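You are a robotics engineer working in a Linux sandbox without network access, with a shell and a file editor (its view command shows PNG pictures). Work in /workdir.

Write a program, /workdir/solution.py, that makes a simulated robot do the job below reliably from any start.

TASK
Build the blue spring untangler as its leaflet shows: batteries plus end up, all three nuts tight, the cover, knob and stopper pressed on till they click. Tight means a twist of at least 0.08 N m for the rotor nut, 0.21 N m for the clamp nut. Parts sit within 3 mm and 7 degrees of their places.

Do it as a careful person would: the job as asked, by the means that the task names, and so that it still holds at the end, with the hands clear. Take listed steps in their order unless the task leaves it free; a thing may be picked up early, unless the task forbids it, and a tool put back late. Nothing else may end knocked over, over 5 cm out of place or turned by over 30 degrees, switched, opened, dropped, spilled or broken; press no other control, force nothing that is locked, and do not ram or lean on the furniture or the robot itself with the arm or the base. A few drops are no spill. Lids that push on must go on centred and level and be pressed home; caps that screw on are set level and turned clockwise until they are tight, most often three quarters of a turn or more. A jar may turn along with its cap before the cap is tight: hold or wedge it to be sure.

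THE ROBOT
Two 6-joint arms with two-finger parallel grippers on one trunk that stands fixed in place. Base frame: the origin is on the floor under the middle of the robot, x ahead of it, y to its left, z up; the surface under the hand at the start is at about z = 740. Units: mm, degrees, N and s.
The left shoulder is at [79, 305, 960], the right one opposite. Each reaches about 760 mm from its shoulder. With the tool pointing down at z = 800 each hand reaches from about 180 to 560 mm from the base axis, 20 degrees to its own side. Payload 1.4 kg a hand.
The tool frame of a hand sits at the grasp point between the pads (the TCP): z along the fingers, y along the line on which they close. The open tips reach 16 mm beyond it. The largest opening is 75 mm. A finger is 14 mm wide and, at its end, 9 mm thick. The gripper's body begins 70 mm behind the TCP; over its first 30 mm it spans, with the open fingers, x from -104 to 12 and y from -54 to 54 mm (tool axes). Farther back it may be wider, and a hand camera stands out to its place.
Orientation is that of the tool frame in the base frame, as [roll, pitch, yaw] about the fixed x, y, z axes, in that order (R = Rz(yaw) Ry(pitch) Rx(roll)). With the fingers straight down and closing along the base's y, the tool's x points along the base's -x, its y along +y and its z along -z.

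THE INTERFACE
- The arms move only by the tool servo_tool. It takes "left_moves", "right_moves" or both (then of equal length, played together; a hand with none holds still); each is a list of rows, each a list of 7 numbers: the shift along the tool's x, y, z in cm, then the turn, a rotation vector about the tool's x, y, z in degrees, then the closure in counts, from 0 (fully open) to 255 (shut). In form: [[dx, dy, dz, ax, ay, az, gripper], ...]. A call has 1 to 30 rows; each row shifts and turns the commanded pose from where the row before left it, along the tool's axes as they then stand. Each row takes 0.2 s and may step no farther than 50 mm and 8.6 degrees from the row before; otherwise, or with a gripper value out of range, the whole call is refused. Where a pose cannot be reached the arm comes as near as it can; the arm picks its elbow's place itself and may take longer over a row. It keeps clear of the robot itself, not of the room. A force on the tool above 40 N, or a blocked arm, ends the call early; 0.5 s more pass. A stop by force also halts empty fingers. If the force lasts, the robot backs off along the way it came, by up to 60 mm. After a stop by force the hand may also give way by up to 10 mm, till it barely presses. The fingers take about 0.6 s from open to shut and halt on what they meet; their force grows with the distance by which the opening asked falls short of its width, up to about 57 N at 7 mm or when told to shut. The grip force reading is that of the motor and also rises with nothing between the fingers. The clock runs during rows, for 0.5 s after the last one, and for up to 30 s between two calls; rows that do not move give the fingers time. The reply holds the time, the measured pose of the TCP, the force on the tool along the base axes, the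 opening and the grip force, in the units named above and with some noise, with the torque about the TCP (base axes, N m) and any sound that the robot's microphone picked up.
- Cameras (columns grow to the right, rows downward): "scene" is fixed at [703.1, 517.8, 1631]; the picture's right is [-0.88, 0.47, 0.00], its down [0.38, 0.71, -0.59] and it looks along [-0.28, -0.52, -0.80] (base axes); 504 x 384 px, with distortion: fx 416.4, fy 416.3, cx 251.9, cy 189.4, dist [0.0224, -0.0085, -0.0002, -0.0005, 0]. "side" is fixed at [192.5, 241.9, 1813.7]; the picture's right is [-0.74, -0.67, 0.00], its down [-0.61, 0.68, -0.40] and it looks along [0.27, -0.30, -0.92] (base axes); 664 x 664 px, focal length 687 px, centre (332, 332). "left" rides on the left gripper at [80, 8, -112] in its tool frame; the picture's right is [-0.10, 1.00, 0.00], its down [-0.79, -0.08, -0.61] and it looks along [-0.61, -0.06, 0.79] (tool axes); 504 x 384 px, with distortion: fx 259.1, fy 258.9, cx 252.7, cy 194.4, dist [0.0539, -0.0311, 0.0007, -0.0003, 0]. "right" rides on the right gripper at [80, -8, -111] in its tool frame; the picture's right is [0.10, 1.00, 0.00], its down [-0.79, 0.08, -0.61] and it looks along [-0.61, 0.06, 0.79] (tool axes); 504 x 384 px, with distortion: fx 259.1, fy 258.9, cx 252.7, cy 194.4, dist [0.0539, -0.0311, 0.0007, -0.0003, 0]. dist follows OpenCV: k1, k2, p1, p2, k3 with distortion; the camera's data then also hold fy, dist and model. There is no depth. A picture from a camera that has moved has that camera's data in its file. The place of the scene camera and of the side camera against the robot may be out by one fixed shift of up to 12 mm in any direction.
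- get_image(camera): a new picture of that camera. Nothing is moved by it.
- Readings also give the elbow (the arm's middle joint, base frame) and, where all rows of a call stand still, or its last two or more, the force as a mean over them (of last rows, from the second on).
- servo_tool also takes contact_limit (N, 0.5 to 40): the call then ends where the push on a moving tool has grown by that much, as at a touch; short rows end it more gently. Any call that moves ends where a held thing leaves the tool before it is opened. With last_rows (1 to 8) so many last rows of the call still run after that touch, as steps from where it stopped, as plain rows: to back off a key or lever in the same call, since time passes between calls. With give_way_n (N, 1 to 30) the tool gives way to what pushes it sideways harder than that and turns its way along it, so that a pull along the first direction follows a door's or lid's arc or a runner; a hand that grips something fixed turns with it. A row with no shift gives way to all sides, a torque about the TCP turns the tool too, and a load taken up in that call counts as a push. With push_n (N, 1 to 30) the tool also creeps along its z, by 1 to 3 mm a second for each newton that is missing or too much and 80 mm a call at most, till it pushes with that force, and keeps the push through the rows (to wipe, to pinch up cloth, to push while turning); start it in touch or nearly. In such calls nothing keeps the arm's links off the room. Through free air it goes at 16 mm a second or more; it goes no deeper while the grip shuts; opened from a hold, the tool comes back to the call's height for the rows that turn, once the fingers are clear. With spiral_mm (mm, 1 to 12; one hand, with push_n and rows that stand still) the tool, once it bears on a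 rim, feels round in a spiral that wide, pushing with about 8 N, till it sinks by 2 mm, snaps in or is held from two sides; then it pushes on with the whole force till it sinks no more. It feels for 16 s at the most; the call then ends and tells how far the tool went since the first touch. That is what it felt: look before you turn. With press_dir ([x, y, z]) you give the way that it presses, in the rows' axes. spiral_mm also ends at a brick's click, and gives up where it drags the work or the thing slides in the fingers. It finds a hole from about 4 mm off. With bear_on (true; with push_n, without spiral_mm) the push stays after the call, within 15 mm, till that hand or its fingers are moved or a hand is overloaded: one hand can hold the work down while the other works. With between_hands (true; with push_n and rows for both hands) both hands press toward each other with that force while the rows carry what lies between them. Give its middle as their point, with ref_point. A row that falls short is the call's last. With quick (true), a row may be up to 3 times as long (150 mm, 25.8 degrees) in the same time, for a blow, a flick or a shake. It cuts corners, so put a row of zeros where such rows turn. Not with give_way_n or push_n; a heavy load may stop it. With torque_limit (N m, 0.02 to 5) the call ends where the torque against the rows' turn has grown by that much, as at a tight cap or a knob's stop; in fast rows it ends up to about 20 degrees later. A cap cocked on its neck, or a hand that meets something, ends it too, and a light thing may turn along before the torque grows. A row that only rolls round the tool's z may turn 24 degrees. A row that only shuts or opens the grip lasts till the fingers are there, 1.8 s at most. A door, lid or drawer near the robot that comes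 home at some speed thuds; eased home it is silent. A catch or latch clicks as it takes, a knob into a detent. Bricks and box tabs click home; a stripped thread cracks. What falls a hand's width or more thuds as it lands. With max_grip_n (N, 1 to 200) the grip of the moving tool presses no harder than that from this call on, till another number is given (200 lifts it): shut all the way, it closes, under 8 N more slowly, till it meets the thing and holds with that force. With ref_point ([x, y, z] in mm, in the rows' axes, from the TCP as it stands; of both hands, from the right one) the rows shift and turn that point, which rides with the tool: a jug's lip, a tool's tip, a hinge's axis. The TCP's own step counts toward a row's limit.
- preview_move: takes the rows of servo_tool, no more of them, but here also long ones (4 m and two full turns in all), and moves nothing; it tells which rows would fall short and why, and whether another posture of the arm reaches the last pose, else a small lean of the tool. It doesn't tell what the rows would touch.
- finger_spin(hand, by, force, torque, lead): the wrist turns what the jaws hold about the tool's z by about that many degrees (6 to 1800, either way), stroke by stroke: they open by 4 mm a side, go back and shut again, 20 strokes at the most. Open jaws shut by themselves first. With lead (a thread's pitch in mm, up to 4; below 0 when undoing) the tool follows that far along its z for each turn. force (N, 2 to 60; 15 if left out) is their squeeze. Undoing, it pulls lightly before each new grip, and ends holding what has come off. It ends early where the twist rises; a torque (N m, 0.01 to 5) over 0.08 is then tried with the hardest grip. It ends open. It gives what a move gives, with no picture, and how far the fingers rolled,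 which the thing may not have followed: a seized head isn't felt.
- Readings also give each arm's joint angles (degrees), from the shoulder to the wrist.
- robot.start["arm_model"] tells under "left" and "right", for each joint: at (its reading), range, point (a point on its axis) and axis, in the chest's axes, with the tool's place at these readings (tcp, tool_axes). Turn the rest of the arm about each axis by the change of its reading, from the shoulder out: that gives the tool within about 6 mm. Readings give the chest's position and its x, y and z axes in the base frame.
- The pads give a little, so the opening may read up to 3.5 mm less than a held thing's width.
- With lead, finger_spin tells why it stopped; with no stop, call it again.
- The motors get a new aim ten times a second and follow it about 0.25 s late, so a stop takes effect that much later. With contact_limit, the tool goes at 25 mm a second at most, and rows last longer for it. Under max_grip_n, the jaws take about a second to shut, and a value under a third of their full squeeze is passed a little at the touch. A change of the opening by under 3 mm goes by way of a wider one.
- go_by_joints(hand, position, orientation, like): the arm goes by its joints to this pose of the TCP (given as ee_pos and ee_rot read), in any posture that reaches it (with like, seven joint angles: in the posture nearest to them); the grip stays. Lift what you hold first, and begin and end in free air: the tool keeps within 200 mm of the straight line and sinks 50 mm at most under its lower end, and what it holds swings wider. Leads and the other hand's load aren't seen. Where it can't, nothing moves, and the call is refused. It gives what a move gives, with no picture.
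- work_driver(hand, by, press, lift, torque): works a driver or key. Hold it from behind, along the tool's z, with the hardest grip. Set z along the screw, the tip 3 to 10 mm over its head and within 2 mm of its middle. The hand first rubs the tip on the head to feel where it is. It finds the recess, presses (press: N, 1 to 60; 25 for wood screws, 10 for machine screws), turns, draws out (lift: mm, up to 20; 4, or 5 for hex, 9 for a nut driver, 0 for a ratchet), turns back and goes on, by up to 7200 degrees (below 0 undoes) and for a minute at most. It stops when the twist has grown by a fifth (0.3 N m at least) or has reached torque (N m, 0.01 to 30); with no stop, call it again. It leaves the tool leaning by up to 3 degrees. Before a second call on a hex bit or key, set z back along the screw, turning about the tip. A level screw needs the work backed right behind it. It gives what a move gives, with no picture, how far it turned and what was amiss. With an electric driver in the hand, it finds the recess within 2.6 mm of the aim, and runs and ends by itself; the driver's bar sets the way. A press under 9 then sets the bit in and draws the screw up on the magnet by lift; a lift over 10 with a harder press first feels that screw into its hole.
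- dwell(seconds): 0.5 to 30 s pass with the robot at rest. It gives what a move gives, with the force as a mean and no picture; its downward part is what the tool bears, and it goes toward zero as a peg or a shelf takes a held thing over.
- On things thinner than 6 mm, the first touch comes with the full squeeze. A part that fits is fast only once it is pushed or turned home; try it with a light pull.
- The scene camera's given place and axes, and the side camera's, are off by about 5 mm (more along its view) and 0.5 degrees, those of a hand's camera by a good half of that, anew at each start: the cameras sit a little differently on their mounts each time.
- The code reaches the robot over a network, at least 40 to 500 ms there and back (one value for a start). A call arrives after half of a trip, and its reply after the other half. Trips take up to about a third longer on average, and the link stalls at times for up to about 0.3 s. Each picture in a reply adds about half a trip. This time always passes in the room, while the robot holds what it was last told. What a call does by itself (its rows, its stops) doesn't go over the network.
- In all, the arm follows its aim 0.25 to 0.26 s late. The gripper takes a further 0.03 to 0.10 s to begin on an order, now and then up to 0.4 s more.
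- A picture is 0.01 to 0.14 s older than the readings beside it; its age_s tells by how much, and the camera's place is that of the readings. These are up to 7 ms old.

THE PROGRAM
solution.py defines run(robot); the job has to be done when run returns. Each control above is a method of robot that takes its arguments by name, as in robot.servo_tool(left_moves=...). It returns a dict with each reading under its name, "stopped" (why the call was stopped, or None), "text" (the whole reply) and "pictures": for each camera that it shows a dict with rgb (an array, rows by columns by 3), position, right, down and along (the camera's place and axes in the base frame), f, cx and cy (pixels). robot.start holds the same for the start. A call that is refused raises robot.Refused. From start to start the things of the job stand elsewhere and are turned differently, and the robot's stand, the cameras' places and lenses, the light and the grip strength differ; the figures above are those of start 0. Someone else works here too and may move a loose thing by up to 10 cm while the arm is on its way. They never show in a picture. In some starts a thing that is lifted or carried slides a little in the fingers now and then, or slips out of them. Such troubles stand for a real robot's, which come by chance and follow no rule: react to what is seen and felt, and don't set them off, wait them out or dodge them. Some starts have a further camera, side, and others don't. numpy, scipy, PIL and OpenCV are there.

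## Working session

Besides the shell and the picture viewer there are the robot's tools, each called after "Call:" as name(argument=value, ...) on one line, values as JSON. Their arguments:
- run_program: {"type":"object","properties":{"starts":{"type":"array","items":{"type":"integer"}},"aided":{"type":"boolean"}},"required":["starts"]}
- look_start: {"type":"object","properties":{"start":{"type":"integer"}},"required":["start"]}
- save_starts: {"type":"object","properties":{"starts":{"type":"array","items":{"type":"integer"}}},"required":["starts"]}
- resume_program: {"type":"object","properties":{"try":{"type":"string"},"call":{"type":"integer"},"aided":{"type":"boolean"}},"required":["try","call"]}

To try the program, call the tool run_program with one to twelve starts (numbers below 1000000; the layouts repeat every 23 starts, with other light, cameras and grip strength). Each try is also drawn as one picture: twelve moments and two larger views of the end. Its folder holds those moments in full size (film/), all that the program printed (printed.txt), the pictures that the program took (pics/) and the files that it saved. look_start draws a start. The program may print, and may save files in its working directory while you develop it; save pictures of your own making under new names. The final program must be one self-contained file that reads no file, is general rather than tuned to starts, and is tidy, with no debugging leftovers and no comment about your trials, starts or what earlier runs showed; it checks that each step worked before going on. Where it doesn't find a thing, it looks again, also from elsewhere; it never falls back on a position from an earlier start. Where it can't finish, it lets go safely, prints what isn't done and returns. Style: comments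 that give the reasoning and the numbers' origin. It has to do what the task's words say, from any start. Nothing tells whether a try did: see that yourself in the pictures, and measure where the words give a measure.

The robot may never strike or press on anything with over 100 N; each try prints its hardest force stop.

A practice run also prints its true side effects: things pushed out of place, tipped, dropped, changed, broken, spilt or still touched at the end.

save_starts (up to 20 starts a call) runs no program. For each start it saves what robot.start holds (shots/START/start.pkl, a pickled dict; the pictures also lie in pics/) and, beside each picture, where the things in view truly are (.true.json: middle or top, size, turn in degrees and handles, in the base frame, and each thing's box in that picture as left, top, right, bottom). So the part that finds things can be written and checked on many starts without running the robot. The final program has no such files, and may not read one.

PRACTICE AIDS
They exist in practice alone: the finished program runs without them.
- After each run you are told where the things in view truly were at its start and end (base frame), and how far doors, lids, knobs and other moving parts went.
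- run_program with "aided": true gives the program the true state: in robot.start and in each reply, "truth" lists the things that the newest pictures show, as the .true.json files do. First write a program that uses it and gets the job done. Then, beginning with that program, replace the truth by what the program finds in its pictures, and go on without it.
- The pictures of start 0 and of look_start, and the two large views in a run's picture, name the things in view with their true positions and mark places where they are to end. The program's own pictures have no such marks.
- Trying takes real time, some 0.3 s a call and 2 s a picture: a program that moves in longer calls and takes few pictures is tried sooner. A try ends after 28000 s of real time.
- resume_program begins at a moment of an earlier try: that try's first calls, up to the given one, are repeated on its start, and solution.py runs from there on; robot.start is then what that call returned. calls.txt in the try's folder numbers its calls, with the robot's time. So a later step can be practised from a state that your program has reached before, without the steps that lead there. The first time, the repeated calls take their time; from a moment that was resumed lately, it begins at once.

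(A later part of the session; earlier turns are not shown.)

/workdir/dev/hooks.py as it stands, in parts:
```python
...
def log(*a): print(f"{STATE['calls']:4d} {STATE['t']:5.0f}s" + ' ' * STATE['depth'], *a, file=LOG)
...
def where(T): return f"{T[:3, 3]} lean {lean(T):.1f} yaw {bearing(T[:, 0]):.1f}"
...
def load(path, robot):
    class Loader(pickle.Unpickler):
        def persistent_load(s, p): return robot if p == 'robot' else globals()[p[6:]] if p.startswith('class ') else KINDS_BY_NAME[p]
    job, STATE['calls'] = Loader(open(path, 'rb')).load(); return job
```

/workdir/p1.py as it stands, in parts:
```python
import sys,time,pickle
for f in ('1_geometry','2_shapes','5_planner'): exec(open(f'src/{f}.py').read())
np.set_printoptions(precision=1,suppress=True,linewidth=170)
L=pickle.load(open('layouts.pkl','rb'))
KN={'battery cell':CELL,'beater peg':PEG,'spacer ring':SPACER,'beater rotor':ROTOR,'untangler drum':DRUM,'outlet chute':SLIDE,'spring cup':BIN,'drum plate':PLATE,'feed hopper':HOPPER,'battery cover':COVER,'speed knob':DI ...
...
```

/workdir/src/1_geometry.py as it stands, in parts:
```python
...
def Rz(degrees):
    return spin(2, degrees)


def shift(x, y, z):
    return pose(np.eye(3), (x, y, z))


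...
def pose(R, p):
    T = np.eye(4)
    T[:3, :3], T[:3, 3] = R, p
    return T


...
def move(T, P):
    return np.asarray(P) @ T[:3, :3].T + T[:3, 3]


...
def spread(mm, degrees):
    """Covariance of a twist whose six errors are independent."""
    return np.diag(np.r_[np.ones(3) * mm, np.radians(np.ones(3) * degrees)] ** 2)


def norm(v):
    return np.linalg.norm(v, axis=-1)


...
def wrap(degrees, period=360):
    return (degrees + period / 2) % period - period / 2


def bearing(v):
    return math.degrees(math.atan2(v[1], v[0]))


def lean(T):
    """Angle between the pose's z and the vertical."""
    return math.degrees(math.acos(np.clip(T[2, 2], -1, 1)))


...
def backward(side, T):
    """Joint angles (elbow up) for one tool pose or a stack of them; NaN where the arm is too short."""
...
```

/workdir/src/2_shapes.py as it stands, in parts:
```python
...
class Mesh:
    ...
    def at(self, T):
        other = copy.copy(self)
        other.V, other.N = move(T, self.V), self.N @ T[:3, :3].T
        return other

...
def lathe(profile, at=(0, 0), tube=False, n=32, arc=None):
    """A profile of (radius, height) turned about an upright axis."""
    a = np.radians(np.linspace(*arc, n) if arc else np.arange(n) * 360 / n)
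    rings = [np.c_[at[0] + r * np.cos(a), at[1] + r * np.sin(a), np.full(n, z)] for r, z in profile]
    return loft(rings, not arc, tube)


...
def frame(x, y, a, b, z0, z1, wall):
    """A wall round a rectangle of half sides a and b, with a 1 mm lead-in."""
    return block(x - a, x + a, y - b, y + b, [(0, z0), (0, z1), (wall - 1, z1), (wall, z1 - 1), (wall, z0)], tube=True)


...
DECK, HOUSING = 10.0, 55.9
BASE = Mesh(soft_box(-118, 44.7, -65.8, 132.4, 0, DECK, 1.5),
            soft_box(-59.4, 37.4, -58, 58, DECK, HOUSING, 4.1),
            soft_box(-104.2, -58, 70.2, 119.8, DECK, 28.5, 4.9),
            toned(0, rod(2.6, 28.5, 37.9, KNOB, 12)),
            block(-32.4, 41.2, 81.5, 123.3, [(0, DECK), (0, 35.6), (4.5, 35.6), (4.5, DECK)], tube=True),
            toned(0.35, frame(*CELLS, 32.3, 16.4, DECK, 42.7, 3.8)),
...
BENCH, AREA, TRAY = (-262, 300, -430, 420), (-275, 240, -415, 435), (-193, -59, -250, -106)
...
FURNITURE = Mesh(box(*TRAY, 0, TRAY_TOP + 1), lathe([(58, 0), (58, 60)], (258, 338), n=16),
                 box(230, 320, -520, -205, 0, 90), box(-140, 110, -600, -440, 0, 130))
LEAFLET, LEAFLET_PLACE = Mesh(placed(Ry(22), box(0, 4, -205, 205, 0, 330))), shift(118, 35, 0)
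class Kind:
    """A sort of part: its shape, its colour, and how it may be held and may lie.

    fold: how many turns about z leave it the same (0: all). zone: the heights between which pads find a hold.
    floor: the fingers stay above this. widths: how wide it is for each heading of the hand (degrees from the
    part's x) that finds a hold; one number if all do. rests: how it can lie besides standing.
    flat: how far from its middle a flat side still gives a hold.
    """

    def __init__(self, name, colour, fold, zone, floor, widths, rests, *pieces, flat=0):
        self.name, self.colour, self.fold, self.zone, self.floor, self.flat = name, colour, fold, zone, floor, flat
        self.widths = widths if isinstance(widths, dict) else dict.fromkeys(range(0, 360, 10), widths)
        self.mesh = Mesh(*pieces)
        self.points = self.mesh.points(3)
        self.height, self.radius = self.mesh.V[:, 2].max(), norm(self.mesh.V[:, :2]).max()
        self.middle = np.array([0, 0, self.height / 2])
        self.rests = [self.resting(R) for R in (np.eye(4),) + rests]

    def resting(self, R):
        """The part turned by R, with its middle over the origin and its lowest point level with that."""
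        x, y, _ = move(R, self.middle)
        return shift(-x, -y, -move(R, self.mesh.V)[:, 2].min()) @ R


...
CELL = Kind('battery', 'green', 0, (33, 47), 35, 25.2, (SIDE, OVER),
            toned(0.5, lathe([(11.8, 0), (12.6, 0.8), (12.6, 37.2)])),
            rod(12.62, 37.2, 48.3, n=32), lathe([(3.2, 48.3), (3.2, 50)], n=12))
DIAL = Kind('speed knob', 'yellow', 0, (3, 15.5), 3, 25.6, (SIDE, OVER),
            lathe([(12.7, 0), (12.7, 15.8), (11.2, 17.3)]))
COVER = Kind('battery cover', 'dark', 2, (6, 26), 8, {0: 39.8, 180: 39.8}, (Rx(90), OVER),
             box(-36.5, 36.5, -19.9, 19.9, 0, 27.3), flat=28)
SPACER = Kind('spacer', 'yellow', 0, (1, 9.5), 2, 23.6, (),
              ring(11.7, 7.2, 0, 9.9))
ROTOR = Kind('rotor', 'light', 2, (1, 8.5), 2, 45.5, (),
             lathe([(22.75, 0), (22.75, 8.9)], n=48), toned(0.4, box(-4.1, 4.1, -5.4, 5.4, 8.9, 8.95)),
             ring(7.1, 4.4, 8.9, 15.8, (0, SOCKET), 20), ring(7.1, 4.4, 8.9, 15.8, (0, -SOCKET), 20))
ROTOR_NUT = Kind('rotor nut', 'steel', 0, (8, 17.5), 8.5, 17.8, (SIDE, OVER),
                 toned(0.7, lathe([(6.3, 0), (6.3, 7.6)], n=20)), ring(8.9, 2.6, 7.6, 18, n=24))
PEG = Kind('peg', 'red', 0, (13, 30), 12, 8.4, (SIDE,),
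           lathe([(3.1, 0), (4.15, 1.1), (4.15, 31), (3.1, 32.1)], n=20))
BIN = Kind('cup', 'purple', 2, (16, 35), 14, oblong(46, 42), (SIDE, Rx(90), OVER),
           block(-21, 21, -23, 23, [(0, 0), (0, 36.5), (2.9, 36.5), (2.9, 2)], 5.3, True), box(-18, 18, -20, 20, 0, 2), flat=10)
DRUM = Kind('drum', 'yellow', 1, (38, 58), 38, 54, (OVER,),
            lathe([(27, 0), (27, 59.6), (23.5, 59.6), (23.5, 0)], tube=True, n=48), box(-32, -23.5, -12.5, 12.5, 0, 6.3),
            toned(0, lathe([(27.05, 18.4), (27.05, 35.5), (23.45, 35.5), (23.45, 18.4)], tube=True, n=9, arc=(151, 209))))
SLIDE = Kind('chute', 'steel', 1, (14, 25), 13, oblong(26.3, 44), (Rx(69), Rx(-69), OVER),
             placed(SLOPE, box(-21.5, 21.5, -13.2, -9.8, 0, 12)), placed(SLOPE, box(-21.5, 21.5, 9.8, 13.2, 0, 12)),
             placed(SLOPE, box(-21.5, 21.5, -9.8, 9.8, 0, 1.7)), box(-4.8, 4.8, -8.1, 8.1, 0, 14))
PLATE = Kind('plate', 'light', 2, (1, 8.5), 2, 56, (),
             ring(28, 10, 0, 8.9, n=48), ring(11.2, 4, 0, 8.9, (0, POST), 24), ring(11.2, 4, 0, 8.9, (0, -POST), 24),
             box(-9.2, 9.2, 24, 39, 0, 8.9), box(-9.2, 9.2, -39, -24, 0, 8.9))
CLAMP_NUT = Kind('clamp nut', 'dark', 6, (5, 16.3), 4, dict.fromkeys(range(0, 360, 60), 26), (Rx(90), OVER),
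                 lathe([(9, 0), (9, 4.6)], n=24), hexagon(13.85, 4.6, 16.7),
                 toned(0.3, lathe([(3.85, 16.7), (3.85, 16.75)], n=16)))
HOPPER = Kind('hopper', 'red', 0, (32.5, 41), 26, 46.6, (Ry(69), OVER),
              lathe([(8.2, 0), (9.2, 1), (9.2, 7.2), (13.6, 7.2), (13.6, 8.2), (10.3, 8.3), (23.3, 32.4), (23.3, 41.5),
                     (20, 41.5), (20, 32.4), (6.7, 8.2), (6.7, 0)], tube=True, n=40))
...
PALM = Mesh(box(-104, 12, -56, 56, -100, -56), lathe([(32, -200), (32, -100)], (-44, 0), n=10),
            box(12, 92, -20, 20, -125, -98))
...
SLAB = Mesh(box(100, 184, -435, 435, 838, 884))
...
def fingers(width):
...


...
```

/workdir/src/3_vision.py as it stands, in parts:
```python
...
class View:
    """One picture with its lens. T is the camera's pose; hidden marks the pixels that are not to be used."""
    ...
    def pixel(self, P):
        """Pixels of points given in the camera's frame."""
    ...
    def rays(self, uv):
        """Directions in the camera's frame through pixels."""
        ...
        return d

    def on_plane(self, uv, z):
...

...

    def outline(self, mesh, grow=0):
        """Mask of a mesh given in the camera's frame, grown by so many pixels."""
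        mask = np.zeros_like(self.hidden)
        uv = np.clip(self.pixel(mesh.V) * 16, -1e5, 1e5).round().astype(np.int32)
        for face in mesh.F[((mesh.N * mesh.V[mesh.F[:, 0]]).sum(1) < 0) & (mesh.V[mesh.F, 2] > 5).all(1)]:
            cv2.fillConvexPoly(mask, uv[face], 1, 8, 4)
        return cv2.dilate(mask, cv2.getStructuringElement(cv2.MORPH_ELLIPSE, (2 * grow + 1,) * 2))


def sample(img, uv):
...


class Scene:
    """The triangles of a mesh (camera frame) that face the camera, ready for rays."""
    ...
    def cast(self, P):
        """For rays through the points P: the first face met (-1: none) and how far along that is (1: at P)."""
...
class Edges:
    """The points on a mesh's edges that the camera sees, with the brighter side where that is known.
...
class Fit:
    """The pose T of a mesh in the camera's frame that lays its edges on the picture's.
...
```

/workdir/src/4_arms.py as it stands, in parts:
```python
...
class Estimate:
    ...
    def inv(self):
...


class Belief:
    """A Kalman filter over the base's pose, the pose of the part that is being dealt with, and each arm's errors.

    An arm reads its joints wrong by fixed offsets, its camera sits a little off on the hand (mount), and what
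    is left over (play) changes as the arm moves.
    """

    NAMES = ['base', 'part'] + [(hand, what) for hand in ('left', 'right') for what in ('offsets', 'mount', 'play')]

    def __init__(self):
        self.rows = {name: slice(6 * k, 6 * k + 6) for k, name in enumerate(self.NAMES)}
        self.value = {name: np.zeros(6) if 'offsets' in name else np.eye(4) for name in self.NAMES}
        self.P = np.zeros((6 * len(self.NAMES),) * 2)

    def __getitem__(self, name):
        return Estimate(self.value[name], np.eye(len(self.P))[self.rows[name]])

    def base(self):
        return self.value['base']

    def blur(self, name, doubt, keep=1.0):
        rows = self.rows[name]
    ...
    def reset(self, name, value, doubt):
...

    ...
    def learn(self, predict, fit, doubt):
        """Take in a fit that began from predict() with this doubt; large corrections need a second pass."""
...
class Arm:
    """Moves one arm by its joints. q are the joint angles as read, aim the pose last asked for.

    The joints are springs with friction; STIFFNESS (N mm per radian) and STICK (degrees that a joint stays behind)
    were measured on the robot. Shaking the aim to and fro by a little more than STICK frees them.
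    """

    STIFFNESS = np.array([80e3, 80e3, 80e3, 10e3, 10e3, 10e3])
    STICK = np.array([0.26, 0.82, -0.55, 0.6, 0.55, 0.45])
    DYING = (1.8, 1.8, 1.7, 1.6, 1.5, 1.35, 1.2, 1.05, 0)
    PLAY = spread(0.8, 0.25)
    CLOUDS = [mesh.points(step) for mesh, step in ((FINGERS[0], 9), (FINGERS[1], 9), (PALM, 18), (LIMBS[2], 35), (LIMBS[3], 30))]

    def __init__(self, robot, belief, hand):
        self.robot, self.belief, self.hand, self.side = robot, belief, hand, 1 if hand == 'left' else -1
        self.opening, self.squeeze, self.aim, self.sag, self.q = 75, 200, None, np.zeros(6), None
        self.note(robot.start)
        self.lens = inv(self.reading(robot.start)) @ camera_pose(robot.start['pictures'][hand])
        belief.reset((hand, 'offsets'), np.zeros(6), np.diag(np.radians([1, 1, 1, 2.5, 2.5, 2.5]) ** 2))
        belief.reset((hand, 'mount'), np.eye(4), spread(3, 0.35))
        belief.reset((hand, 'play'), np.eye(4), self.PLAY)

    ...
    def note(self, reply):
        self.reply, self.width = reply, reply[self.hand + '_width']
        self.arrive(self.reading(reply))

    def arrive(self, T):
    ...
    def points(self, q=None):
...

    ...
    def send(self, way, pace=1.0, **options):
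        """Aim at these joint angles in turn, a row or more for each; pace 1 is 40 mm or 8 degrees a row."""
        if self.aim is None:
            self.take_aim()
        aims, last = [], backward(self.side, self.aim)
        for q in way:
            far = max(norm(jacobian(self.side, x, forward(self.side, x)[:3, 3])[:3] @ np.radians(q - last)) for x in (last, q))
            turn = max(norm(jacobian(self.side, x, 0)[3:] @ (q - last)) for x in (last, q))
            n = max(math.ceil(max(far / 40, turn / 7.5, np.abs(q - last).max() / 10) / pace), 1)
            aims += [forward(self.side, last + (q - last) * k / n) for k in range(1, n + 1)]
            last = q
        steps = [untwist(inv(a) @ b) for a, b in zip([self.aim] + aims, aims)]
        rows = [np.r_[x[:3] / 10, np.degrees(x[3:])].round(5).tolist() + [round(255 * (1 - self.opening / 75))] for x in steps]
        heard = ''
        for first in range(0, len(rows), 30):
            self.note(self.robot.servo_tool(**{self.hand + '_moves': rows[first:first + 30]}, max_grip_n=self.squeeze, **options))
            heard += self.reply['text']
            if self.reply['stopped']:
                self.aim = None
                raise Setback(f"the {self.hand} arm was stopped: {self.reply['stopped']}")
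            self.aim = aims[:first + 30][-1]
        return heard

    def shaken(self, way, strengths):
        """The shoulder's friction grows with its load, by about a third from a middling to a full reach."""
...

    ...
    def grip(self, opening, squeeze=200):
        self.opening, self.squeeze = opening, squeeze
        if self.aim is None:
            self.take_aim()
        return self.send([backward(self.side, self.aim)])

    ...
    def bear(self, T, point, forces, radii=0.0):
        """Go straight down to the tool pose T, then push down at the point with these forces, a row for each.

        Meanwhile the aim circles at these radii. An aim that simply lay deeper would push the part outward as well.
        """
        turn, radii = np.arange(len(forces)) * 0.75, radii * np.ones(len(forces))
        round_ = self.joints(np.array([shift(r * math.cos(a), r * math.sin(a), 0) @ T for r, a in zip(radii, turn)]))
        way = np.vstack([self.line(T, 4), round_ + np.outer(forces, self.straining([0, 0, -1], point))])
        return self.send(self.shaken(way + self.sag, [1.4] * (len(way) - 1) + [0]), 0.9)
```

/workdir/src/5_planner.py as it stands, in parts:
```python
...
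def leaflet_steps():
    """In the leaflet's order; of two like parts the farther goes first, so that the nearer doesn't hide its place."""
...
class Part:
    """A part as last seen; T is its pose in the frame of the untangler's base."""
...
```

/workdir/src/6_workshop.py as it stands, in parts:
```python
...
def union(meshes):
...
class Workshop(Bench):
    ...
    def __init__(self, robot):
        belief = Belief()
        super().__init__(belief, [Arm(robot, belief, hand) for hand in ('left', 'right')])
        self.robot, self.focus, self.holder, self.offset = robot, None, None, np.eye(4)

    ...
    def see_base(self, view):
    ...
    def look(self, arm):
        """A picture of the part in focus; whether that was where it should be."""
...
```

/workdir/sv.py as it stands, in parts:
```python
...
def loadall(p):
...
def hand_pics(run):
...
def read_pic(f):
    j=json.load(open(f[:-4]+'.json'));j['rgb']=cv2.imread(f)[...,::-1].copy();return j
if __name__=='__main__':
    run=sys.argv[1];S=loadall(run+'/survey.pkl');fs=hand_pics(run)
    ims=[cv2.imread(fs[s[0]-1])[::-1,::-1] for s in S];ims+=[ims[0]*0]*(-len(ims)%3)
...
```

View /workdir/v/a.png

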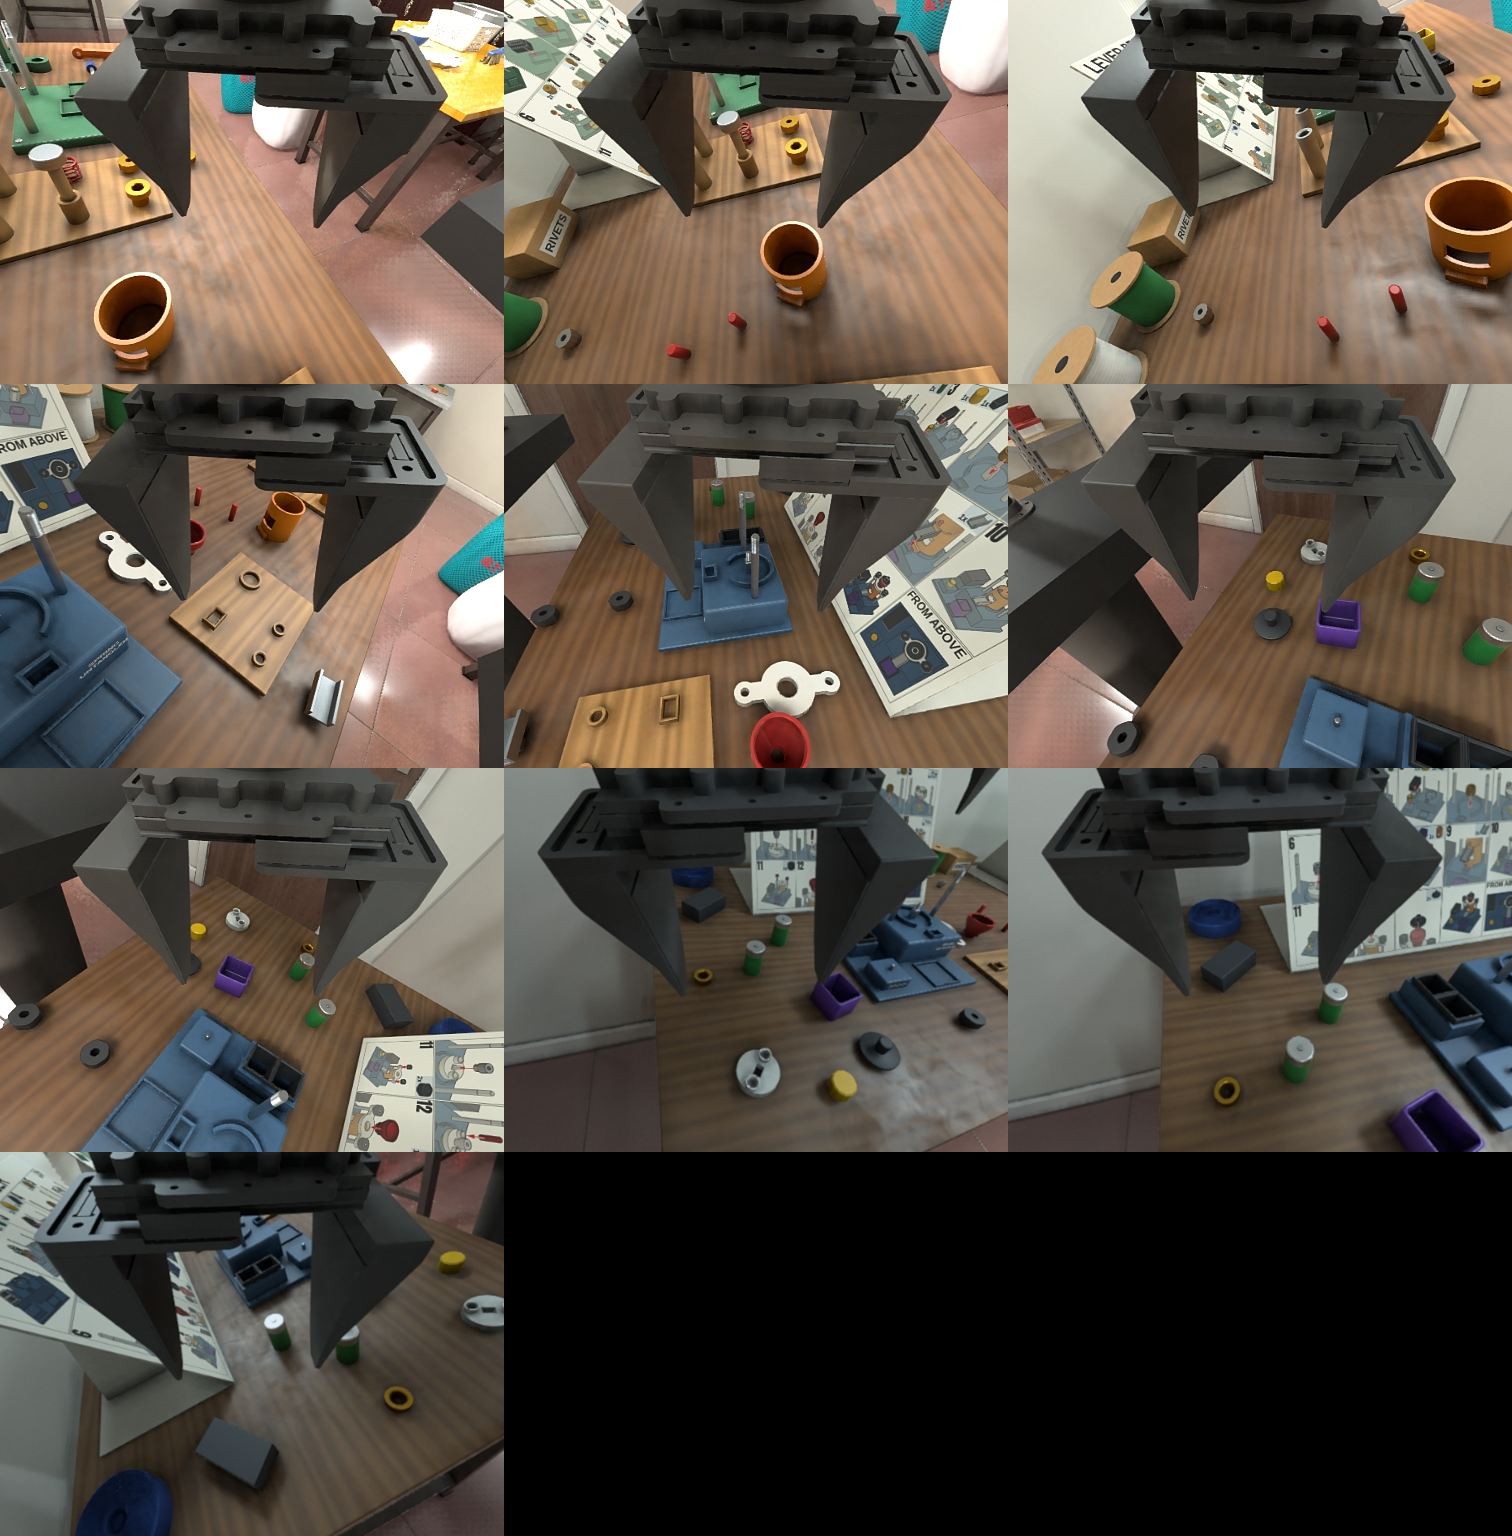

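```bash
cd /workdir; cat > c1.py <<'E'
import pickle
for f in ('1_geometry','2_shapes','3_vision'): exec(open(f'src/{f}.py').read())
np.set_printoptions(precision=2,suppress=True,linewidth=170)
R=[]
for s in range(40):
    st=pickle.load(open(f'shots/{s}/start.pkl','rb'))
    for h in ('left','right'):
        v=View(st['pictures'][h]);L=np.log(cv2.GaussianBlur(v.rgb.astype(np.float32),(0,0),.7)+10)
        f=np.dstack([L[...,0]-L[...,1],L[...,2]-L[...,1],L.mean(2)])
        T=pose(Rotation.from_euler('xyz',st[h+'_ee_rot'],degrees=True).as_matrix(),st[h+'_ee_pos'])
        m=cv2.erode(v.outline(fingers(75).at(inv(v.T)@T)),np.ones((9,9)))>0
        g=np.mgrid[0:384,0:504][::-1].reshape(2,-1).T;Pw=v.on_plane(g,740).reshape(384,504,3)
        tab=(Pw[...,0]>340)&(Pw[...,0]<640)&(Pw[...,1]<280)&(Pw[...,1]>-500)&(v.outline((fingers(75)+PALM).at(inv(v.T)@T),5)==0)
        if tab.sum()<5000: continue
        w=np.median(f[tab],0);n=np.median(f[m],0);R.append(np.r_[s,w,n,w-n,tab.sum()/1000])
R=np.array(R);print(len(R));print(R.mean(0),R.std(0),R.min(0),R.max(0),sep='\n')
F=pickle.load(open('colours.pkl','rb'))
for k,x in F.items():
    x=np.vstack(x);c=x[:,:2]-(-.21,.21);print(f'{k:16s}',len(x)//60,'hue',np.percentile(np.degrees(np.arctan2(c[:,1],c[:,0])),[5,25,50,75,95]).round(),'r',np.percentile(norm(c),[5,25,50,75,95]),'l',np.percentile(x[:,2],[5,25,50,75,95]))
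E
python3 c1.py
```

```text
80
[19.5   0.18 -0.19  4.64  0.02 -0.03  4.21  0.16 -0.16  0.42 38.76]
[11.54  0.08  0.09  0.16  0.04  0.04  0.12  0.06  0.07  0.16 19.07]
[ 0.   -0.14 -0.34  4.36 -0.11 -0.12  3.9  -0.06 -0.26  0.14  8.72]
[39.    0.31  0.1   5.07  0.1   0.07  4.53  0.22  0.07  0.85 80.26]
beater peg       39 hue [-20. -13.  -8.  -4.  -1.] r [0.66 0.88 1.01 1.09 1.16] l [-1.25 -0.88 -0.56 -0.24  0.13]
battery cover    17 hue [-135.  -47.   -8.  117.  142.] r [0.01 0.03 0.05 0.08 0.16] l [-1.02 -0.69 -0.46 -0.24 -0.01]
speed knob       25 hue [-84. -83. -81. -79. -74.] r [0.78 1.1  1.35 1.56 1.81] l [-0.73 -0.33  0.07  0.34  0.5 ]
rotor nut        32 hue [-118.  -52.  -45.  -37.  162.] r [0.01 0.04 0.14 0.27 0.42] l [-0.74 -0.42 -0.08  0.36  0.8 ]
table            130 hue [-62. -49. -45. -37. 143.] r [0.05 0.27 0.32 0.38 0.66] l [-0.67 -0.19 -0.    0.15  0.48]
battery cell     38 hue [-147. -143. -135.  -60.   34.] r [0.02 0.11 0.77 0.99 1.05] l [-0.77 -0.52 -0.32  0.15  0.53]
spacer ring      15 hue [-75. -72. -70. -67. -63.] r [0.56 0.8  0.97 1.15 1.38] l [-1.19 -0.91 -0.59 -0.2   0.16]
beater rotor     15 hue [-160.  -99.  -68.  135.  161.] r [0.02 0.03 0.04 0.06 0.1 ] l [-0.05  0.36  0.58  0.77  0.91]
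clamp nut        32 hue [-137.  -50.   -0.  118.  136.] r [0.02 0.04 0.06 0.09 0.19] l [-1.29 -0.81 -0.49 -0.27  0.02]
spring cup       8 hue [56. 61. 64. 66. 69.] r [0.51 0.72 0.82 0.88 1.02] l [-0.93 -0.54 -0.3  -0.05  0.18]
drum plate       12 hue [-173. -118.   31.  150.  173.] r [0.01 0.02 0.03 0.05 0.37] l [-0.07  0.54  0.84  0.98  1.08]
feed hopper      8 hue [-16.  -8.  -4.  -1.   3.] r [0.55 0.82 1.02 1.13 1.34] l [-1.49 -0.92 -0.54 -0.19  0.12]
untangler drum   9 hue [-71. -69. -66. -63. -56.] r [0.82 1.17 1.35 1.46 1.64] l [-0.96 -0.49 -0.27 -0.06  0.19]
outlet chute     5 hue [-89. -48.  37. 145. 161.] r [0.01 0.04 0.07 0.1  0.32] l [-0.56 -0.31  0.02  0.38  0.62]
```

```bash
cd /workdir; python3 - <<'E'
import re
def sub(path,a,b):
    s=open(path).read();assert s.count(a)==1,(path,a,s.count(a));open(path,'w').write(s.replace(a,b))
sub('src/4_arms.py','''    """A Kalman filter over the base's pose, the pose of the part that is being dealt with, and each arm's errors.

    An arm reads its joints wrong by fixed offsets, its camera sits a little off on the hand (mount), and what
    is left over (play) changes as the arm moves.
    """

    NAMES = ['base', 'part'] + [(hand, what) for hand in ('left', 'right') for what in ('offsets', 'mount', 'play')]

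    def __init__(self):
        self.rows = {name: slice(6 * k, 6 * k + 6) for k, name in enumerate(self.NAMES)}
        self.value = {name: np.zeros(6) if 'offsets' in name else np.eye(4) for name in self.NAMES}
        self.P = np.zeros((6 * len(self.NAMES),) * 2)
''','''    """A Kalman filter over named values, each of them a pose or six angles."""

    def __init__(self, *names):
        self.rows = {name: slice(6 * k, 6 * k + 6) for k, name in enumerate(names)}
        self.value, self.P = dict.fromkeys(names, np.eye(4)), np.zeros((6 * len(names),) * 2)
''')
sub('src/4_arms.py','''    were measured on the robot. Shaking the aim to and fro by a little more than STICK frees them.
''','''    were measured on the robot. Shaking the aim to and fro by a little more than STICK frees them.
    The belief holds the arm's errors: it reads its joints wrong by fixed offsets, its camera sits a little off
    on the hand (mount), and what is left over (play) changes as the arm moves.
''')
sub('src/4_arms.py','''        self.opening, self.squeeze, self.aim, self.sag, self.q = 75, 200, None, np.zeros(6), None
''','''        self.opening, self.squeeze, self.aim, self.sag, self.q, self.heard = 75, 200, None, np.zeros(6), None, ''
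''')
sub('src/4_arms.py','''        self.reply, self.width = reply, reply[self.hand + '_width']
''','''        self.reply, self.width = reply, reply[self.hand + '_width']
        self.heard += str(reply.get('heard') or '')
''')
sub('src/4_arms.py','''        heard = ''
        for first''','''        for first''')
sub('src/4_arms.py','''            heard += self.reply['text']
''','')
sub('src/4_arms.py','''            self.aim = aims[:first + 30][-1]
        return heard
''','''            self.aim = aims[:first + 30][-1]
''')
sub('src/4_arms.py','''        return self.send([backward(self.side, self.aim)])''','''        self.send([backward(self.side, self.aim)])''')
sub('src/4_arms.py','''        return self.send(self.shaken(way + self.sag''','''        self.send(self.shaken(way + self.sag''')
sub('src/6_workshop.py','''        belief = Belief()
''','''        belief = Belief('base', 'part', *[(hand, what) for hand in ('left', 'right') for what in ('offsets', 'mount', 'play')])
''')
sub('src/3_vision.py','''    def outline(self, mesh, grow=0):
        """Mask of a mesh given in the camera's frame, grown by so many pixels."""
        mask = np.zeros_like(self.hidden)
        uv = np.clip(self.pixel(mesh.V) * 16, -1e5, 1e5).round().astype(np.int32)
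        for face in mesh.F[((mesh.N * mesh.V[mesh.F[:, 0]]).sum(1) < 0) & (mesh.V[mesh.F, 2] > 5).all(1)]:
            cv2.fillConvexPoly(mask, uv[face], 1, 8, 4)
        return cv2.dilate(mask, cv2.getStructuringElement(cv2.MORPH_ELLIPSE, (2 * grow + 1,) * 2))
''','''    def outline(self, mesh, grow=0, values=1):
        """Mask of a mesh given in the camera's frame, grown by so many pixels; each face may have its own value."""
        mask, values, depth = np.zeros_like(self.hidden), np.ones(len(mesh.F), int) * values, mesh.V[mesh.F, 2]
        corners = np.clip(self.pixel(mesh.V) * 16, -1e5, 1e5).round().astype(np.int32)[mesh.F]
        faces = np.flatnonzero(((mesh.N * mesh.V[mesh.F[:, 0]]).sum(1) < 0) & (depth > 5).all(1))
        for k in faces[np.argsort(-depth[faces].mean(1))]:
            cv2.fillConvexPoly(mask, corners[k], int(values[k]), 8, 4)
        return cv2.dilate(mask, cv2.getStructuringElement(cv2.MORPH_ELLIPSE, (2 * grow + 1,) * 2)) if grow else mask
''')
sub('src/2_shapes.py','''    flat: how far from its middle a flat side still gives a hold.
    """

    def __init__(self, name, colour, fold, zone, floor, widths, rests, *pieces, flat=0):''','''    flat: how far from its middle a flat side still gives a hold. bare: above this height it is bare metal.
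    """

    def __init__(self, name, colour, fold, zone, floor, widths, rests, *pieces, flat=0, bare=99):''')
sub('src/2_shapes.py','''        self.points = self.mesh.points(3)
''','''        self.points, self.painted = self.mesh.points(3), self.mesh.V[self.mesh.F, 2].min(1) < bare
''')
sub('src/2_shapes.py','''lathe([(3.2, 48.3), (3.2, 50)], n=12))''','''lathe([(3.2, 48.3), (3.2, 50)], n=12), bare=37)''')
E
cat > src/7_finding.py <<'E'


# ---------------------------------------------------------------- finding the parts

def ramp(x, none, full):
    return np.clip((x - none) / (full - none), 0, 1)


def colours(rgb, grey, table):
    """How well each pixel fits each of the kit's colours, from 0 to 1; the masks show grey fingers and the table.

    Logarithms of red and blue over green don't change with the light. Hues and least strengths are those
    measured on the parts; the table's wood has hue -45 and strength 0.3, the tray's -58 and 0.7.
    """
    log = np.log(cv2.GaussianBlur(rgb.astype(np.float32), (0, 0), 0.7) + 10)
    tint, light = log[..., ::2] - log[..., 1:2], log.mean(2)
    tint, light = tint - np.median(tint[grey], 0), light - np.median(light[table])
    hue, strength = np.degrees(np.arctan2(tint[..., 1], tint[..., 0])), norm(tint)
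    paint = {name: ramp(np.abs(wrap(hue - middle)), 1.6 * wide, wide) * ramp(strength, 0.6 * least, least)
             for name, middle, wide, least in (('red', -6, 17, 0.6), ('green', -142, 25, 0.4), ('yellow', -74, 12, 0.9),
                                               ('purple', 63, 25, 0.35), ('wood', -48, 25, 0.18))}
    steel = ramp(strength, 0.3, 0.2) * ramp(tint[..., 0] - tint[..., 1], 0.3, 0.15)
    return dict(paint, steel=steel, dark=steel * ramp(light, 0.3, 0), light=steel * ramp(light, -0.2, 0.2))


class Finder(Workshop):
    """Finds parts by their colour and outline in one picture, and proves them by their edges in several."""

    GRID = np.dstack(np.meshgrid(np.arange(*AREA[:2], 2.0), np.arange(*AREA[2:], 2.0), [15.0]))
    SURE, LIKELY = 0.6, 0.4

    def prepare(self, view):
        """Give a picture what the finder needs: the camera's place in the base's frame, and the colours."""
        view.place, to_camera = inv(self.belief.base()) @ view.T, inv(view.T)
        view.hidden = view.outline(union([arm.mesh() for arm in self.arms] + [SLAB]).at(to_camera), 4)
        grey = view.outline(fingers(view.arm.width).at(to_camera @ view.arm.tool().T)) > 0
        table = np.zeros_like(grey)
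        P = move(inv(view.place), self.GRID[::3, ::3].reshape(-1, 3))
        uv = view.pixel(P[P[:, 2] > 50])
        table[tuple(uv[view.free(uv)].astype(int).T[::-1])] = True
        view.paint = colours(view.rgb, grey, table | (table.sum() < 100))
        return view

    def glance(self, arm):
        view = arm.view()
        self.see_base(view)
        return self.prepare(view)

    def scenery(self, *without):
        """All that is known to stand on the bench, in the base's frame."""
        return union([BASE, FURNITURE, LEAFLET.at(self.leaflet)]
                     + [part.kind.mesh.at(part.T) for part in self.parts if part not in without])

    def find_leaflet(self, views):
        """Its foot is where wood gives way to paper; it stands within 25 mm and 5 degrees of its usual place."""
        poses = np.array([LEAFLET_PLACE @ shift(x, 0, 0) @ Rz(yaw) for x in range(-26, 27, 2) for yaw in np.arange(-5, 5.1, 0.5)])
        foot, score = np.arange(-180, 181, 8.0)[:, None] * [0, 1, 0, 0] + [0, 0, 0, 1], np.zeros(len(poses))
        for view in views:
            before, on = (view.pixel(np.einsum('nij,kj->nki', inv(view.place) @ poses, foot + offset)[..., :3])
                          for offset in ([-3, 0, 0, 0], [1.2, 0, 3, 0]))
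            free = view.free(on.reshape(-1, 2)).reshape(len(poses), -1).all(0)
            score += ((sample(view.paint['wood'], before) * sample(view.paint['light'], on))[:, free]).sum(1)
        self.leaflet = poses[np.argmax(score)]

    def match(self, view, paint, kind, rest, pixel, floor):
        """How well the outline of a part that lies so fits the paint near this pixel, and its pose where it does best."""
        def lying(pixel):
            ray = view.rays(pixel)[0] @ view.place[:3, :3].T
            at = view.place[:3, 3] + ray * (floor + move(rest, kind.middle)[2] - view.place[2, 3]) / min(ray[2], -0.1)
            return shift(*at[:2], floor) @ rest

        mask = view.outline(kind.mesh.at(inv(view.place) @ lying(pixel)), values=2 - kind.painted)
        u, v, w, h = cv2.boundingRect(mask)
        if min(w, h) < 3 or not (mask == 1).any():
            return 0, None
        mask, reach = np.pad(mask[v:v + h, u:u + w], 3), 4 + max(w, h) // 3
        inside, ring = mask == 1, cv2.dilate(mask, np.ones((7, 7))) * (mask == 0) > 0
        window = cv2.getRectSubPix(paint, (w + 6 + 2 * reach, h + 6 + 2 * reach), (u + (w - 1) / 2, v + (h - 1) / 2))
        score = cv2.matchTemplate(window, np.float32(inside / inside.sum() - 0.8 * ring / ring.sum()), cv2.TM_CCORR)
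        _, best, _, offset = cv2.minMaxLoc(score)
        return best, lying(pixel + offset - reach)

    def sightings(self, view, kinds):
        """For each patch of paint that no known part explains, and each kind of that colour: the poses that fit it best."""
        to_camera = inv(view.place)
        known = view.hidden + view.outline(union([LEAFLET.at(self.leaflet)] + [part.kind.mesh.at(part.T) for part in self.parts
                                                                                if part.kind is not PLATE]).at(to_camera), 2)
        ground, P = Scene(self.scenery().at(to_camera)), move(to_camera, self.GRID)
        uv, near = view.pixel(P), (P[..., 2] > 50) & (norm(P) < 520)
        near &= view.free(uv.reshape(-1, 2)).reshape(near.shape)
        for kind in kinds:
            paint = np.float32(np.where(known, 0.2, view.paint[kind.colour]))
            flat, size = sample(paint, uv), (kind.radius + kind.height / 2) / 6
            blob = (cv2.GaussianBlur(flat, (0, 0), size) - cv2.GaussianBlur(flat, (0, 0), 2.2 * size)) * near
            peaks = np.argwhere((blob > 0.12) & (blob == cv2.dilate(blob, np.ones((int(3 * size) | 1,) * 2))))
            for peak in sorted(map(tuple, peaks), key=lambda peak: -blob[peak])[:4]:
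                far = ground.cast(P[peak][None])[1][0]
                floor = move(view.place, P[peak] * far)[2] if far < np.inf else 0
                if floor > HOUSING + 30:
                    continue
                rests = [Rz(yaw) @ rest for rest in kind.rests for yaw in headings(kind, rest)]
                found = [self.match(view, paint, kind, rest, uv[peak], floor) for rest in rests]
                best = max(score for score, _ in found)
                if best > 0.3:
                    yield [Part(kind, T) for score, T in sorted(found, key=lambda x: -x[0])[:18] if score > best - 0.08]

    def showing(self, view, part):
        """The share of the part's painted faces that is in sight, and how much of that has the right colour."""
        T = inv(view.place) @ part.T
        P = move(T, part.kind.middle + (part.kind.points[::1 + len(part.kind.points) // 80] - part.kind.middle) * 0.85)
        if P[:, 2].min() < 30:
            return 0, 0
        face, far = Scene(part.kind.mesh.at(T)).cast(P)
        painted = (face >= 0) & part.kind.painted[face]
        clear = painted & view.free(view.pixel(P)) & (view.scene.cast(P)[1] > far - 0.01)
        return clear.sum() / (painted.sum() + 0.1), sample(view.paint[part.kind.colour], view.pixel(P[clear])[None]).mean() if clear.any() else 0

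    def verify(self, part, views):
        """Move the part to where its edges fit all these views best; returns how well edges and colour agree.

        The second number is the evidence, which grows with the edges found and so tells like poses apart.
        """
        belief, middle, scores, evidence = Belief('part', 'camera'), shift(*part.middle()), [], 0
        belief.reset('part', middle, spread(4, (0.7, 0.7, 8)))
        offset = inv(middle) @ part.T

        def predict():
            return belief['camera'].inv() @ belief['part'] @ offset

        for view in views:
            belief.reset('camera', view.place, spread(1.2, 0.35))
            doubt = belief.doubt(predict())
            fit = Fit(view, part.kind.mesh, predict().T, doubt, view.scene, step=2.0)
            colour = self.showing(view, Part(part.kind, view.place @ fit.T))[1]
            scores.append((fit.proof * min(colour + 0.2, 1), math.sqrt(fit.count)))
            evidence += fit.count * (fit.proof * min(colour + 0.2, 1) - 0.45)
            if fit.share > 0.5:
                belief.learn(predict, fit, doubt)
        part.T = belief.value['part'] @ offset
        score, weight = np.array(scores).T
        return score @ weight / (weight.sum() + 1.5), evidence

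    def prove(self, poses, view, views):
        """Of these poses of a part, seen in one view, the one that this and the three best other views bear out."""
        part = poses[0]
        others = [other for other in views if other is not view and norm(other.place[:3, 3] - part.middle()) < 520]
        others = [other for other in sorted(others, key=lambda other: norm(other.place[:3, 3] - part.middle()))
                  if self.showing(other, part)[0] > 0.7][:3]
        first = sorted(((*self.verify(part, [view]), part) for part in poses), key=lambda x: -x[1])
        if first[0][0] < 0.25:
            return 0, part
        final = [(*self.verify(part, [view] + others), part) for _, _, part in first[:4]]
        # standing is by far the likeliest way to lie
        score, _, part = max(final, key=lambda x: x[1] + 0.1 * abs(x[1]) * (lean(x[2].T) < 10))
        return score, part

    def missing(self):
        kinds = [step.kind for step in self.steps]
        return [kind for kind in dict.fromkeys(kinds) if kinds.count(kind) > sum(part.kind is kind for part in self.parts)]

    def admit(self, found, least):
        """Add the best of the parts found, as far as they are missing and their place is not taken."""
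        for score, part in sorted(found, key=lambda x: -x[0]):
            taken = cKDTree(np.vstack([self.FIXED] + [other.points() for other in self.parts]))
            inner = move(part.T, part.kind.middle + (part.kind.points - part.kind.middle) * 0.7)
            if score > least and part.kind in self.missing() and np.mean(taken.query(inner)[0] < 2.5) < 0.15:
                self.parts.append(part)

    def find(self, views):
        """Add the missing parts that these views show; doubtful ones wait until every view has had its say."""
        found = []
        for view in views:
            scenery = self.scenery()
            for other in views:
                other.scene = Scene(scenery.at(inv(other.place)))
            found += [self.prove(poses, view, views) for poses in self.sightings(view, self.missing())]
            self.admit(found, self.SURE)
        self.admit(found, self.LIKELY)


def headings(kind, rest):
    """The turns about the vertical that give a part in this rest another look."""
    if lean(rest) % 170 > 10:
        return range(0, 180 if kind is PEG else 360, 30)
    return range(0, 360 // kind.fold, 20) if kind.fold % 6 else [0]
E
cat > d1.py <<'E'
import pickle,time,sys,json,glob
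for f in ('1_geometry','2_shapes','3_vision','4_arms','5_planner','6_workshop','7_finding'): exec(open(f'src/{f}.py').read())
from sv import *
np.set_printoptions(precision=1,suppress=True,linewidth=170)
L=pickle.load(open('layouts.pkl','rb'))
KN={'battery cell':CELL,'beater peg':PEG,'spacer ring':SPACER,'beater rotor':ROTOR,'untangler drum':DRUM,'outlet chute':SLIDE,'spring cup':BIN,'drum plate':PLATE,'feed hopper':HOPPER,'battery cover':COVER,'speed knob':DIAL,'rotor nut':ROTOR_NUT,'clamp nut':CLAMP_NUT}
def true_base(B): return shift(535.4 if B[0, 3] < 560 else 585.4, round((B[1, 3] - 54.5) / 50) * 50 + 54.5, 740)
class FakeArm:
    width=75
    def __init__(s,T): s.T=T
    def mesh(s): return (fingers(75)+PALM).at(s.T)
    def tool(s): return s
def setup(run):
    S=loadall(run+'/survey.pkl');fs=hand_pics(run)
    F=Finder.__new__(Finder);F.belief=Belief('base');F.parts=[];F.steps=leaflet_steps();F.leaflet=LEAFLET_PLACE;F.focus=None
    views=[]
    for n,hand,place,tool,T,B in S:
        v=View(read_pic(fs[n-1]));v.T=T;v.arm=FakeArm(tool);F.arms=[v.arm];F.belief.value['base']=B;views.append(F.prepare(v))
    return F,views,B
def draw(F,views,name='v/a.png',scale=1):
    ims=[]
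    for v in views:
        im=(255*(v.rgb/255.)**.8).astype('uint8')[...,::-1].copy()
        for p in F.parts:
            e=Edges(v,p.kind.mesh,inv(v.place)@p.T,None,2.5)
            for u,w in v.pixel(move(inv(v.place)@p.T,e.P)): im[int(w+.5),int(u+.5)]=(0,255,0)
        for u,w in v.pixel(move(inv(v.place)@F.leaflet,np.linspace(-205,205,80)[:,None]*[0,1,0])):
            if 0<u<503 and 0<w<383: im[int(w+.5),int(u+.5)]=(255,0,255)
        ims.append(im[::-1,::-1])
    ims+=[ims[0]*0]*(-len(ims)%3)
    cv2.imwrite(name,np.vstack([np.hstack(ims[i:i+3]) for i in range(0,len(ims),3)]))
def judge(F,B,s):
    TB=true_base(B);truth=[t for t in L[s%23][1]];out=[]
    for p in F.parts:
        c=[t for t in truth if KN[t['name']] is p.kind]
        if not c: out.append(f'{p.kind.name} {p.middle()}');continue
        t=min(c,key=lambda t:norm(move(inv(TB),t['centre'])-p.middle()));d=p.middle()-move(inv(TB),t['centre'])
        dy=wrap(bearing(p.T[:,0])-t['yaw']-90,360/p.kind.fold) if p.kind.fold in(1,2) else 0
        bad=norm(d[:2])>4 or abs(d[2])>4 or (abs(dy)>8 and p.kind is not DRUM) or abs(lean(p.T)-t['tilt'])>10
        if bad or p.kind is DRUM or '-v' in sys.argv: out.append(f"{'BAD ' if bad else ''}{p.kind.name} d {d} yaw {dy:.0f} lean {lean(p.T):.0f}/{t['tilt']:.0f}")
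    return '; '.join(out)
if __name__=='__main__':
  for run in [a for a in sys.argv[1:] if a[0]!='-']:
    F,views,B=setup(run);t0=time.process_time();F.find_leaflet(views);t1=time.process_time()
    _prove=Finder.prove;REC=[]
    def prove(s,poses,view,views):
        r=_prove(s,poses,view,views);REC.append(r);return r
    F.prove=lambda *a:prove(F,*a)
    F.find(views);print(run,'leaflet',F.leaflet[0,3],round(bearing(F.leaflet[:,0]),1),f'cpu {t1-t0:.1f} {time.process_time()-t1:.1f}','missing',[k.name for k in F.missing()])
    print('  ',judge(F,B,int(run.split('start')[1])))
    print('   in :',' '.join(f'{p.kind.name[:9]} {s:.2f}' for s,p in sorted(REC,key=lambda x:x[0]) if p in F.parts))
    print('   out:',' '.join(f'{p.kind.name[:9]} {s:.2f}@{min(F.parts,key=lambda o:norm(o.middle()-p.middle())).kind.name[:9] if min(norm(o.middle()-p.middle()) for o in F.parts)<25 else p.middle().round()}' for s,p in sorted(REC,key=lambda x:-x[0]) if p not in F.parts and s>.33))
    draw(F,views)
E
python3 d1.py runs/010_start18 runs/010_start0 -v
```

```text
runs/010_start18 leaflet 132.0 1.0 cpu 0.2 63.9 missing []
   drum d [-2.3 -0.9 -2.6] yaw -0 lean 1/0; plate d [-1.6 -3.4  0.5] yaw 0 lean 1/0; peg d [-1.1 -3.2 -1.6] yaw 0 lean 0/0; clamp nut d [-0.4 -2.2 -1. ] yaw 0 lean 0/0; BAD speed knob d [-0.5 -0.7 -1.7] yaw 0 lean 179/0; peg d [-1.5 -0.5 -0.9] yaw 0 lean 0/0; clamp nut d [-1.2  0.2  0.2] yaw 0 lean 0/0; rotor d [-0.8 -0.4  1.6] yaw 0 lean 0/0; battery cover d [ 0.  -2.7 -0.8] yaw 0 lean 0/0; hopper d [-0.8 -3.1  3.1] yaw 0 lean 0/0; battery d [0.2 0.1 0.4] yaw 0 lean 1/0; battery d [0.1 1.  0.1] yaw 0 lean 0/0; cup d [-0.8 -0.7 -0.1] yaw -0 lean 0/0; spacer d [0.  0.5 0.8] yaw 0 lean 0/0; stopper [ 70.8 362.2  10. ]; rotor nut d [ 0.  -0.9 -0.2] yaw 0 lean 0/0; BAD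 chute d [331.  455.8   2.5] yaw 91 lean 69/0
   in : chute 0.41 spacer 0.62 cup 0.68 rotor nut 0.70 hopper 0.72 stopper 0.74 battery 0.75 clamp nut 0.77 battery 0.78 drum 0.78 rotor 0.79 battery c 0.80 clamp nut 0.81 peg 0.83 peg 0.84 speed kno 0.85 plate 0.91
   out: spacer 0.62@spacer speed kno 0.49@[  62. -370.   11.] rotor nut 0.47@[   5. -125.   13.] rotor nut 0.46@[  88. -152.    7.] chute 0.40@[ 23. 106.  31.] chute 0.40@[-7. 85. 44.] peg 0.40@[ -29. -104.   16.] peg 0.40@[ -17. -138.    3.] speed kno 0.39@drum rotor nut 0.39@[  90. -150.   14.] rotor nut 0.38@clamp nut rotor nut 0.38@clamp nut battery 0.38@[ 224. -327.   47.] battery 0.37@[ 233. -343.   33.] chute 0.36@[ -62. -302.   14.] chute 0.36@[23. 99. 42.] spacer 0.35@speed kno rotor 0.34@plate chute 0.34@[-47. 439.  11.] stopper 0.34@[-11. 102.  45.] spacer 0.33@speed kno rotor nut 0.33@clamp nut
runs/010_start0 leaflet 114.0 -0.5 cpu 0.1 73.2 missing []
   BAD peg d [ 1.5 -5.5  1.2] yaw 0 lean 0/0; BAD peg d [ 1.2 -5.1  2. ] yaw 0 lean 0/0; plate d [-0.4 -1.4  0.9] yaw -1 lean 0/0; clamp nut d [-1.3  0.2  0.3] yaw 0 lean 0/0; clamp nut d [-0.7 -0.5  0.3] yaw 0 lean 0/0; hopper d [-0.1 -2.5  3. ] yaw 0 lean 0/0; stopper [-180.   181.1   11.8]; battery d [ 1.  -0.3 -0.6] yaw 0 lean 0/0; rotor d [-0.2  2.7  0.6] yaw 1 lean 0/0; spacer d [0.8 1.  1.2] yaw 0 lean 0/0; battery d [ 0.8  0.3 -0.3] yaw 0 lean 0/0; cup d [ 0.7  0.2 -0.9] yaw -1 lean 2/0; BAD speed knob d [-0.1  1.5 -1.3] yaw 0 lean 180/0; battery cover d [ 1.5  1.2 -1.3] yaw -0 lean 0/0; BAD rotor nut d [ 6.6 -6.6 -1. ] yaw 0 lean 0/0; BAD drum d [-1.4 -6.1  4.9] yaw -137 lean 2/0; BAD chute d [230.4 241.3  29.7] yaw 73 lean 68/0
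   in : chute 0.45 drum 0.51 rotor nut 0.58 hopper 0.75 speed kno 0.76 cup 0.78 battery 0.80 battery c 0.81 spacer 0.82 rotor 0.82 battery 0.83 stopper 0.83 peg 0.84 peg 0.85 plate 0.85 clamp nut 0.86 clamp nut 0.88
   out: battery c 0.60@[-290.  -36.   19.] rotor nut 0.52@[-290.  367.    8.] battery c 0.52@chute battery c 0.52@chute chute 0.49@chute speed kno 0.46@[ -79. -328.    9.] chute 0.45@[-107.  448.    8.] rotor nut 0.44@[  67. -137.   13.] rotor nut 0.43@[-96. 435.  11.] rotor nut 0.41@[ -28. -135.    9.] speed kno 0.40@[ -83. -328.   13.] rotor nut 0.40@chute spacer 0.40@speed kno chute 0.40@[129. 238.  13.] rotor nut 0.40@[ 31. 106.  47.] speed kno 0.39@[ -82. -329.   13.] clamp nut 0.38@[-280.  -70.   14.] rotor nut 0.38@clamp nut chute 0.37@[154. 231.  13.] rotor nut 0.37@[  64. -132.    9.] chute 0.35@stopper battery c 0.35@chute chute 0.35@[130. 232.  13.] speed kno 0.35@[ -76. -327.   10.] chute 0.34@chute chute 0.34@rotor chute 0.33@[242. 112.  14.] rotor nut 0.33@[246.  90.   9.]
```

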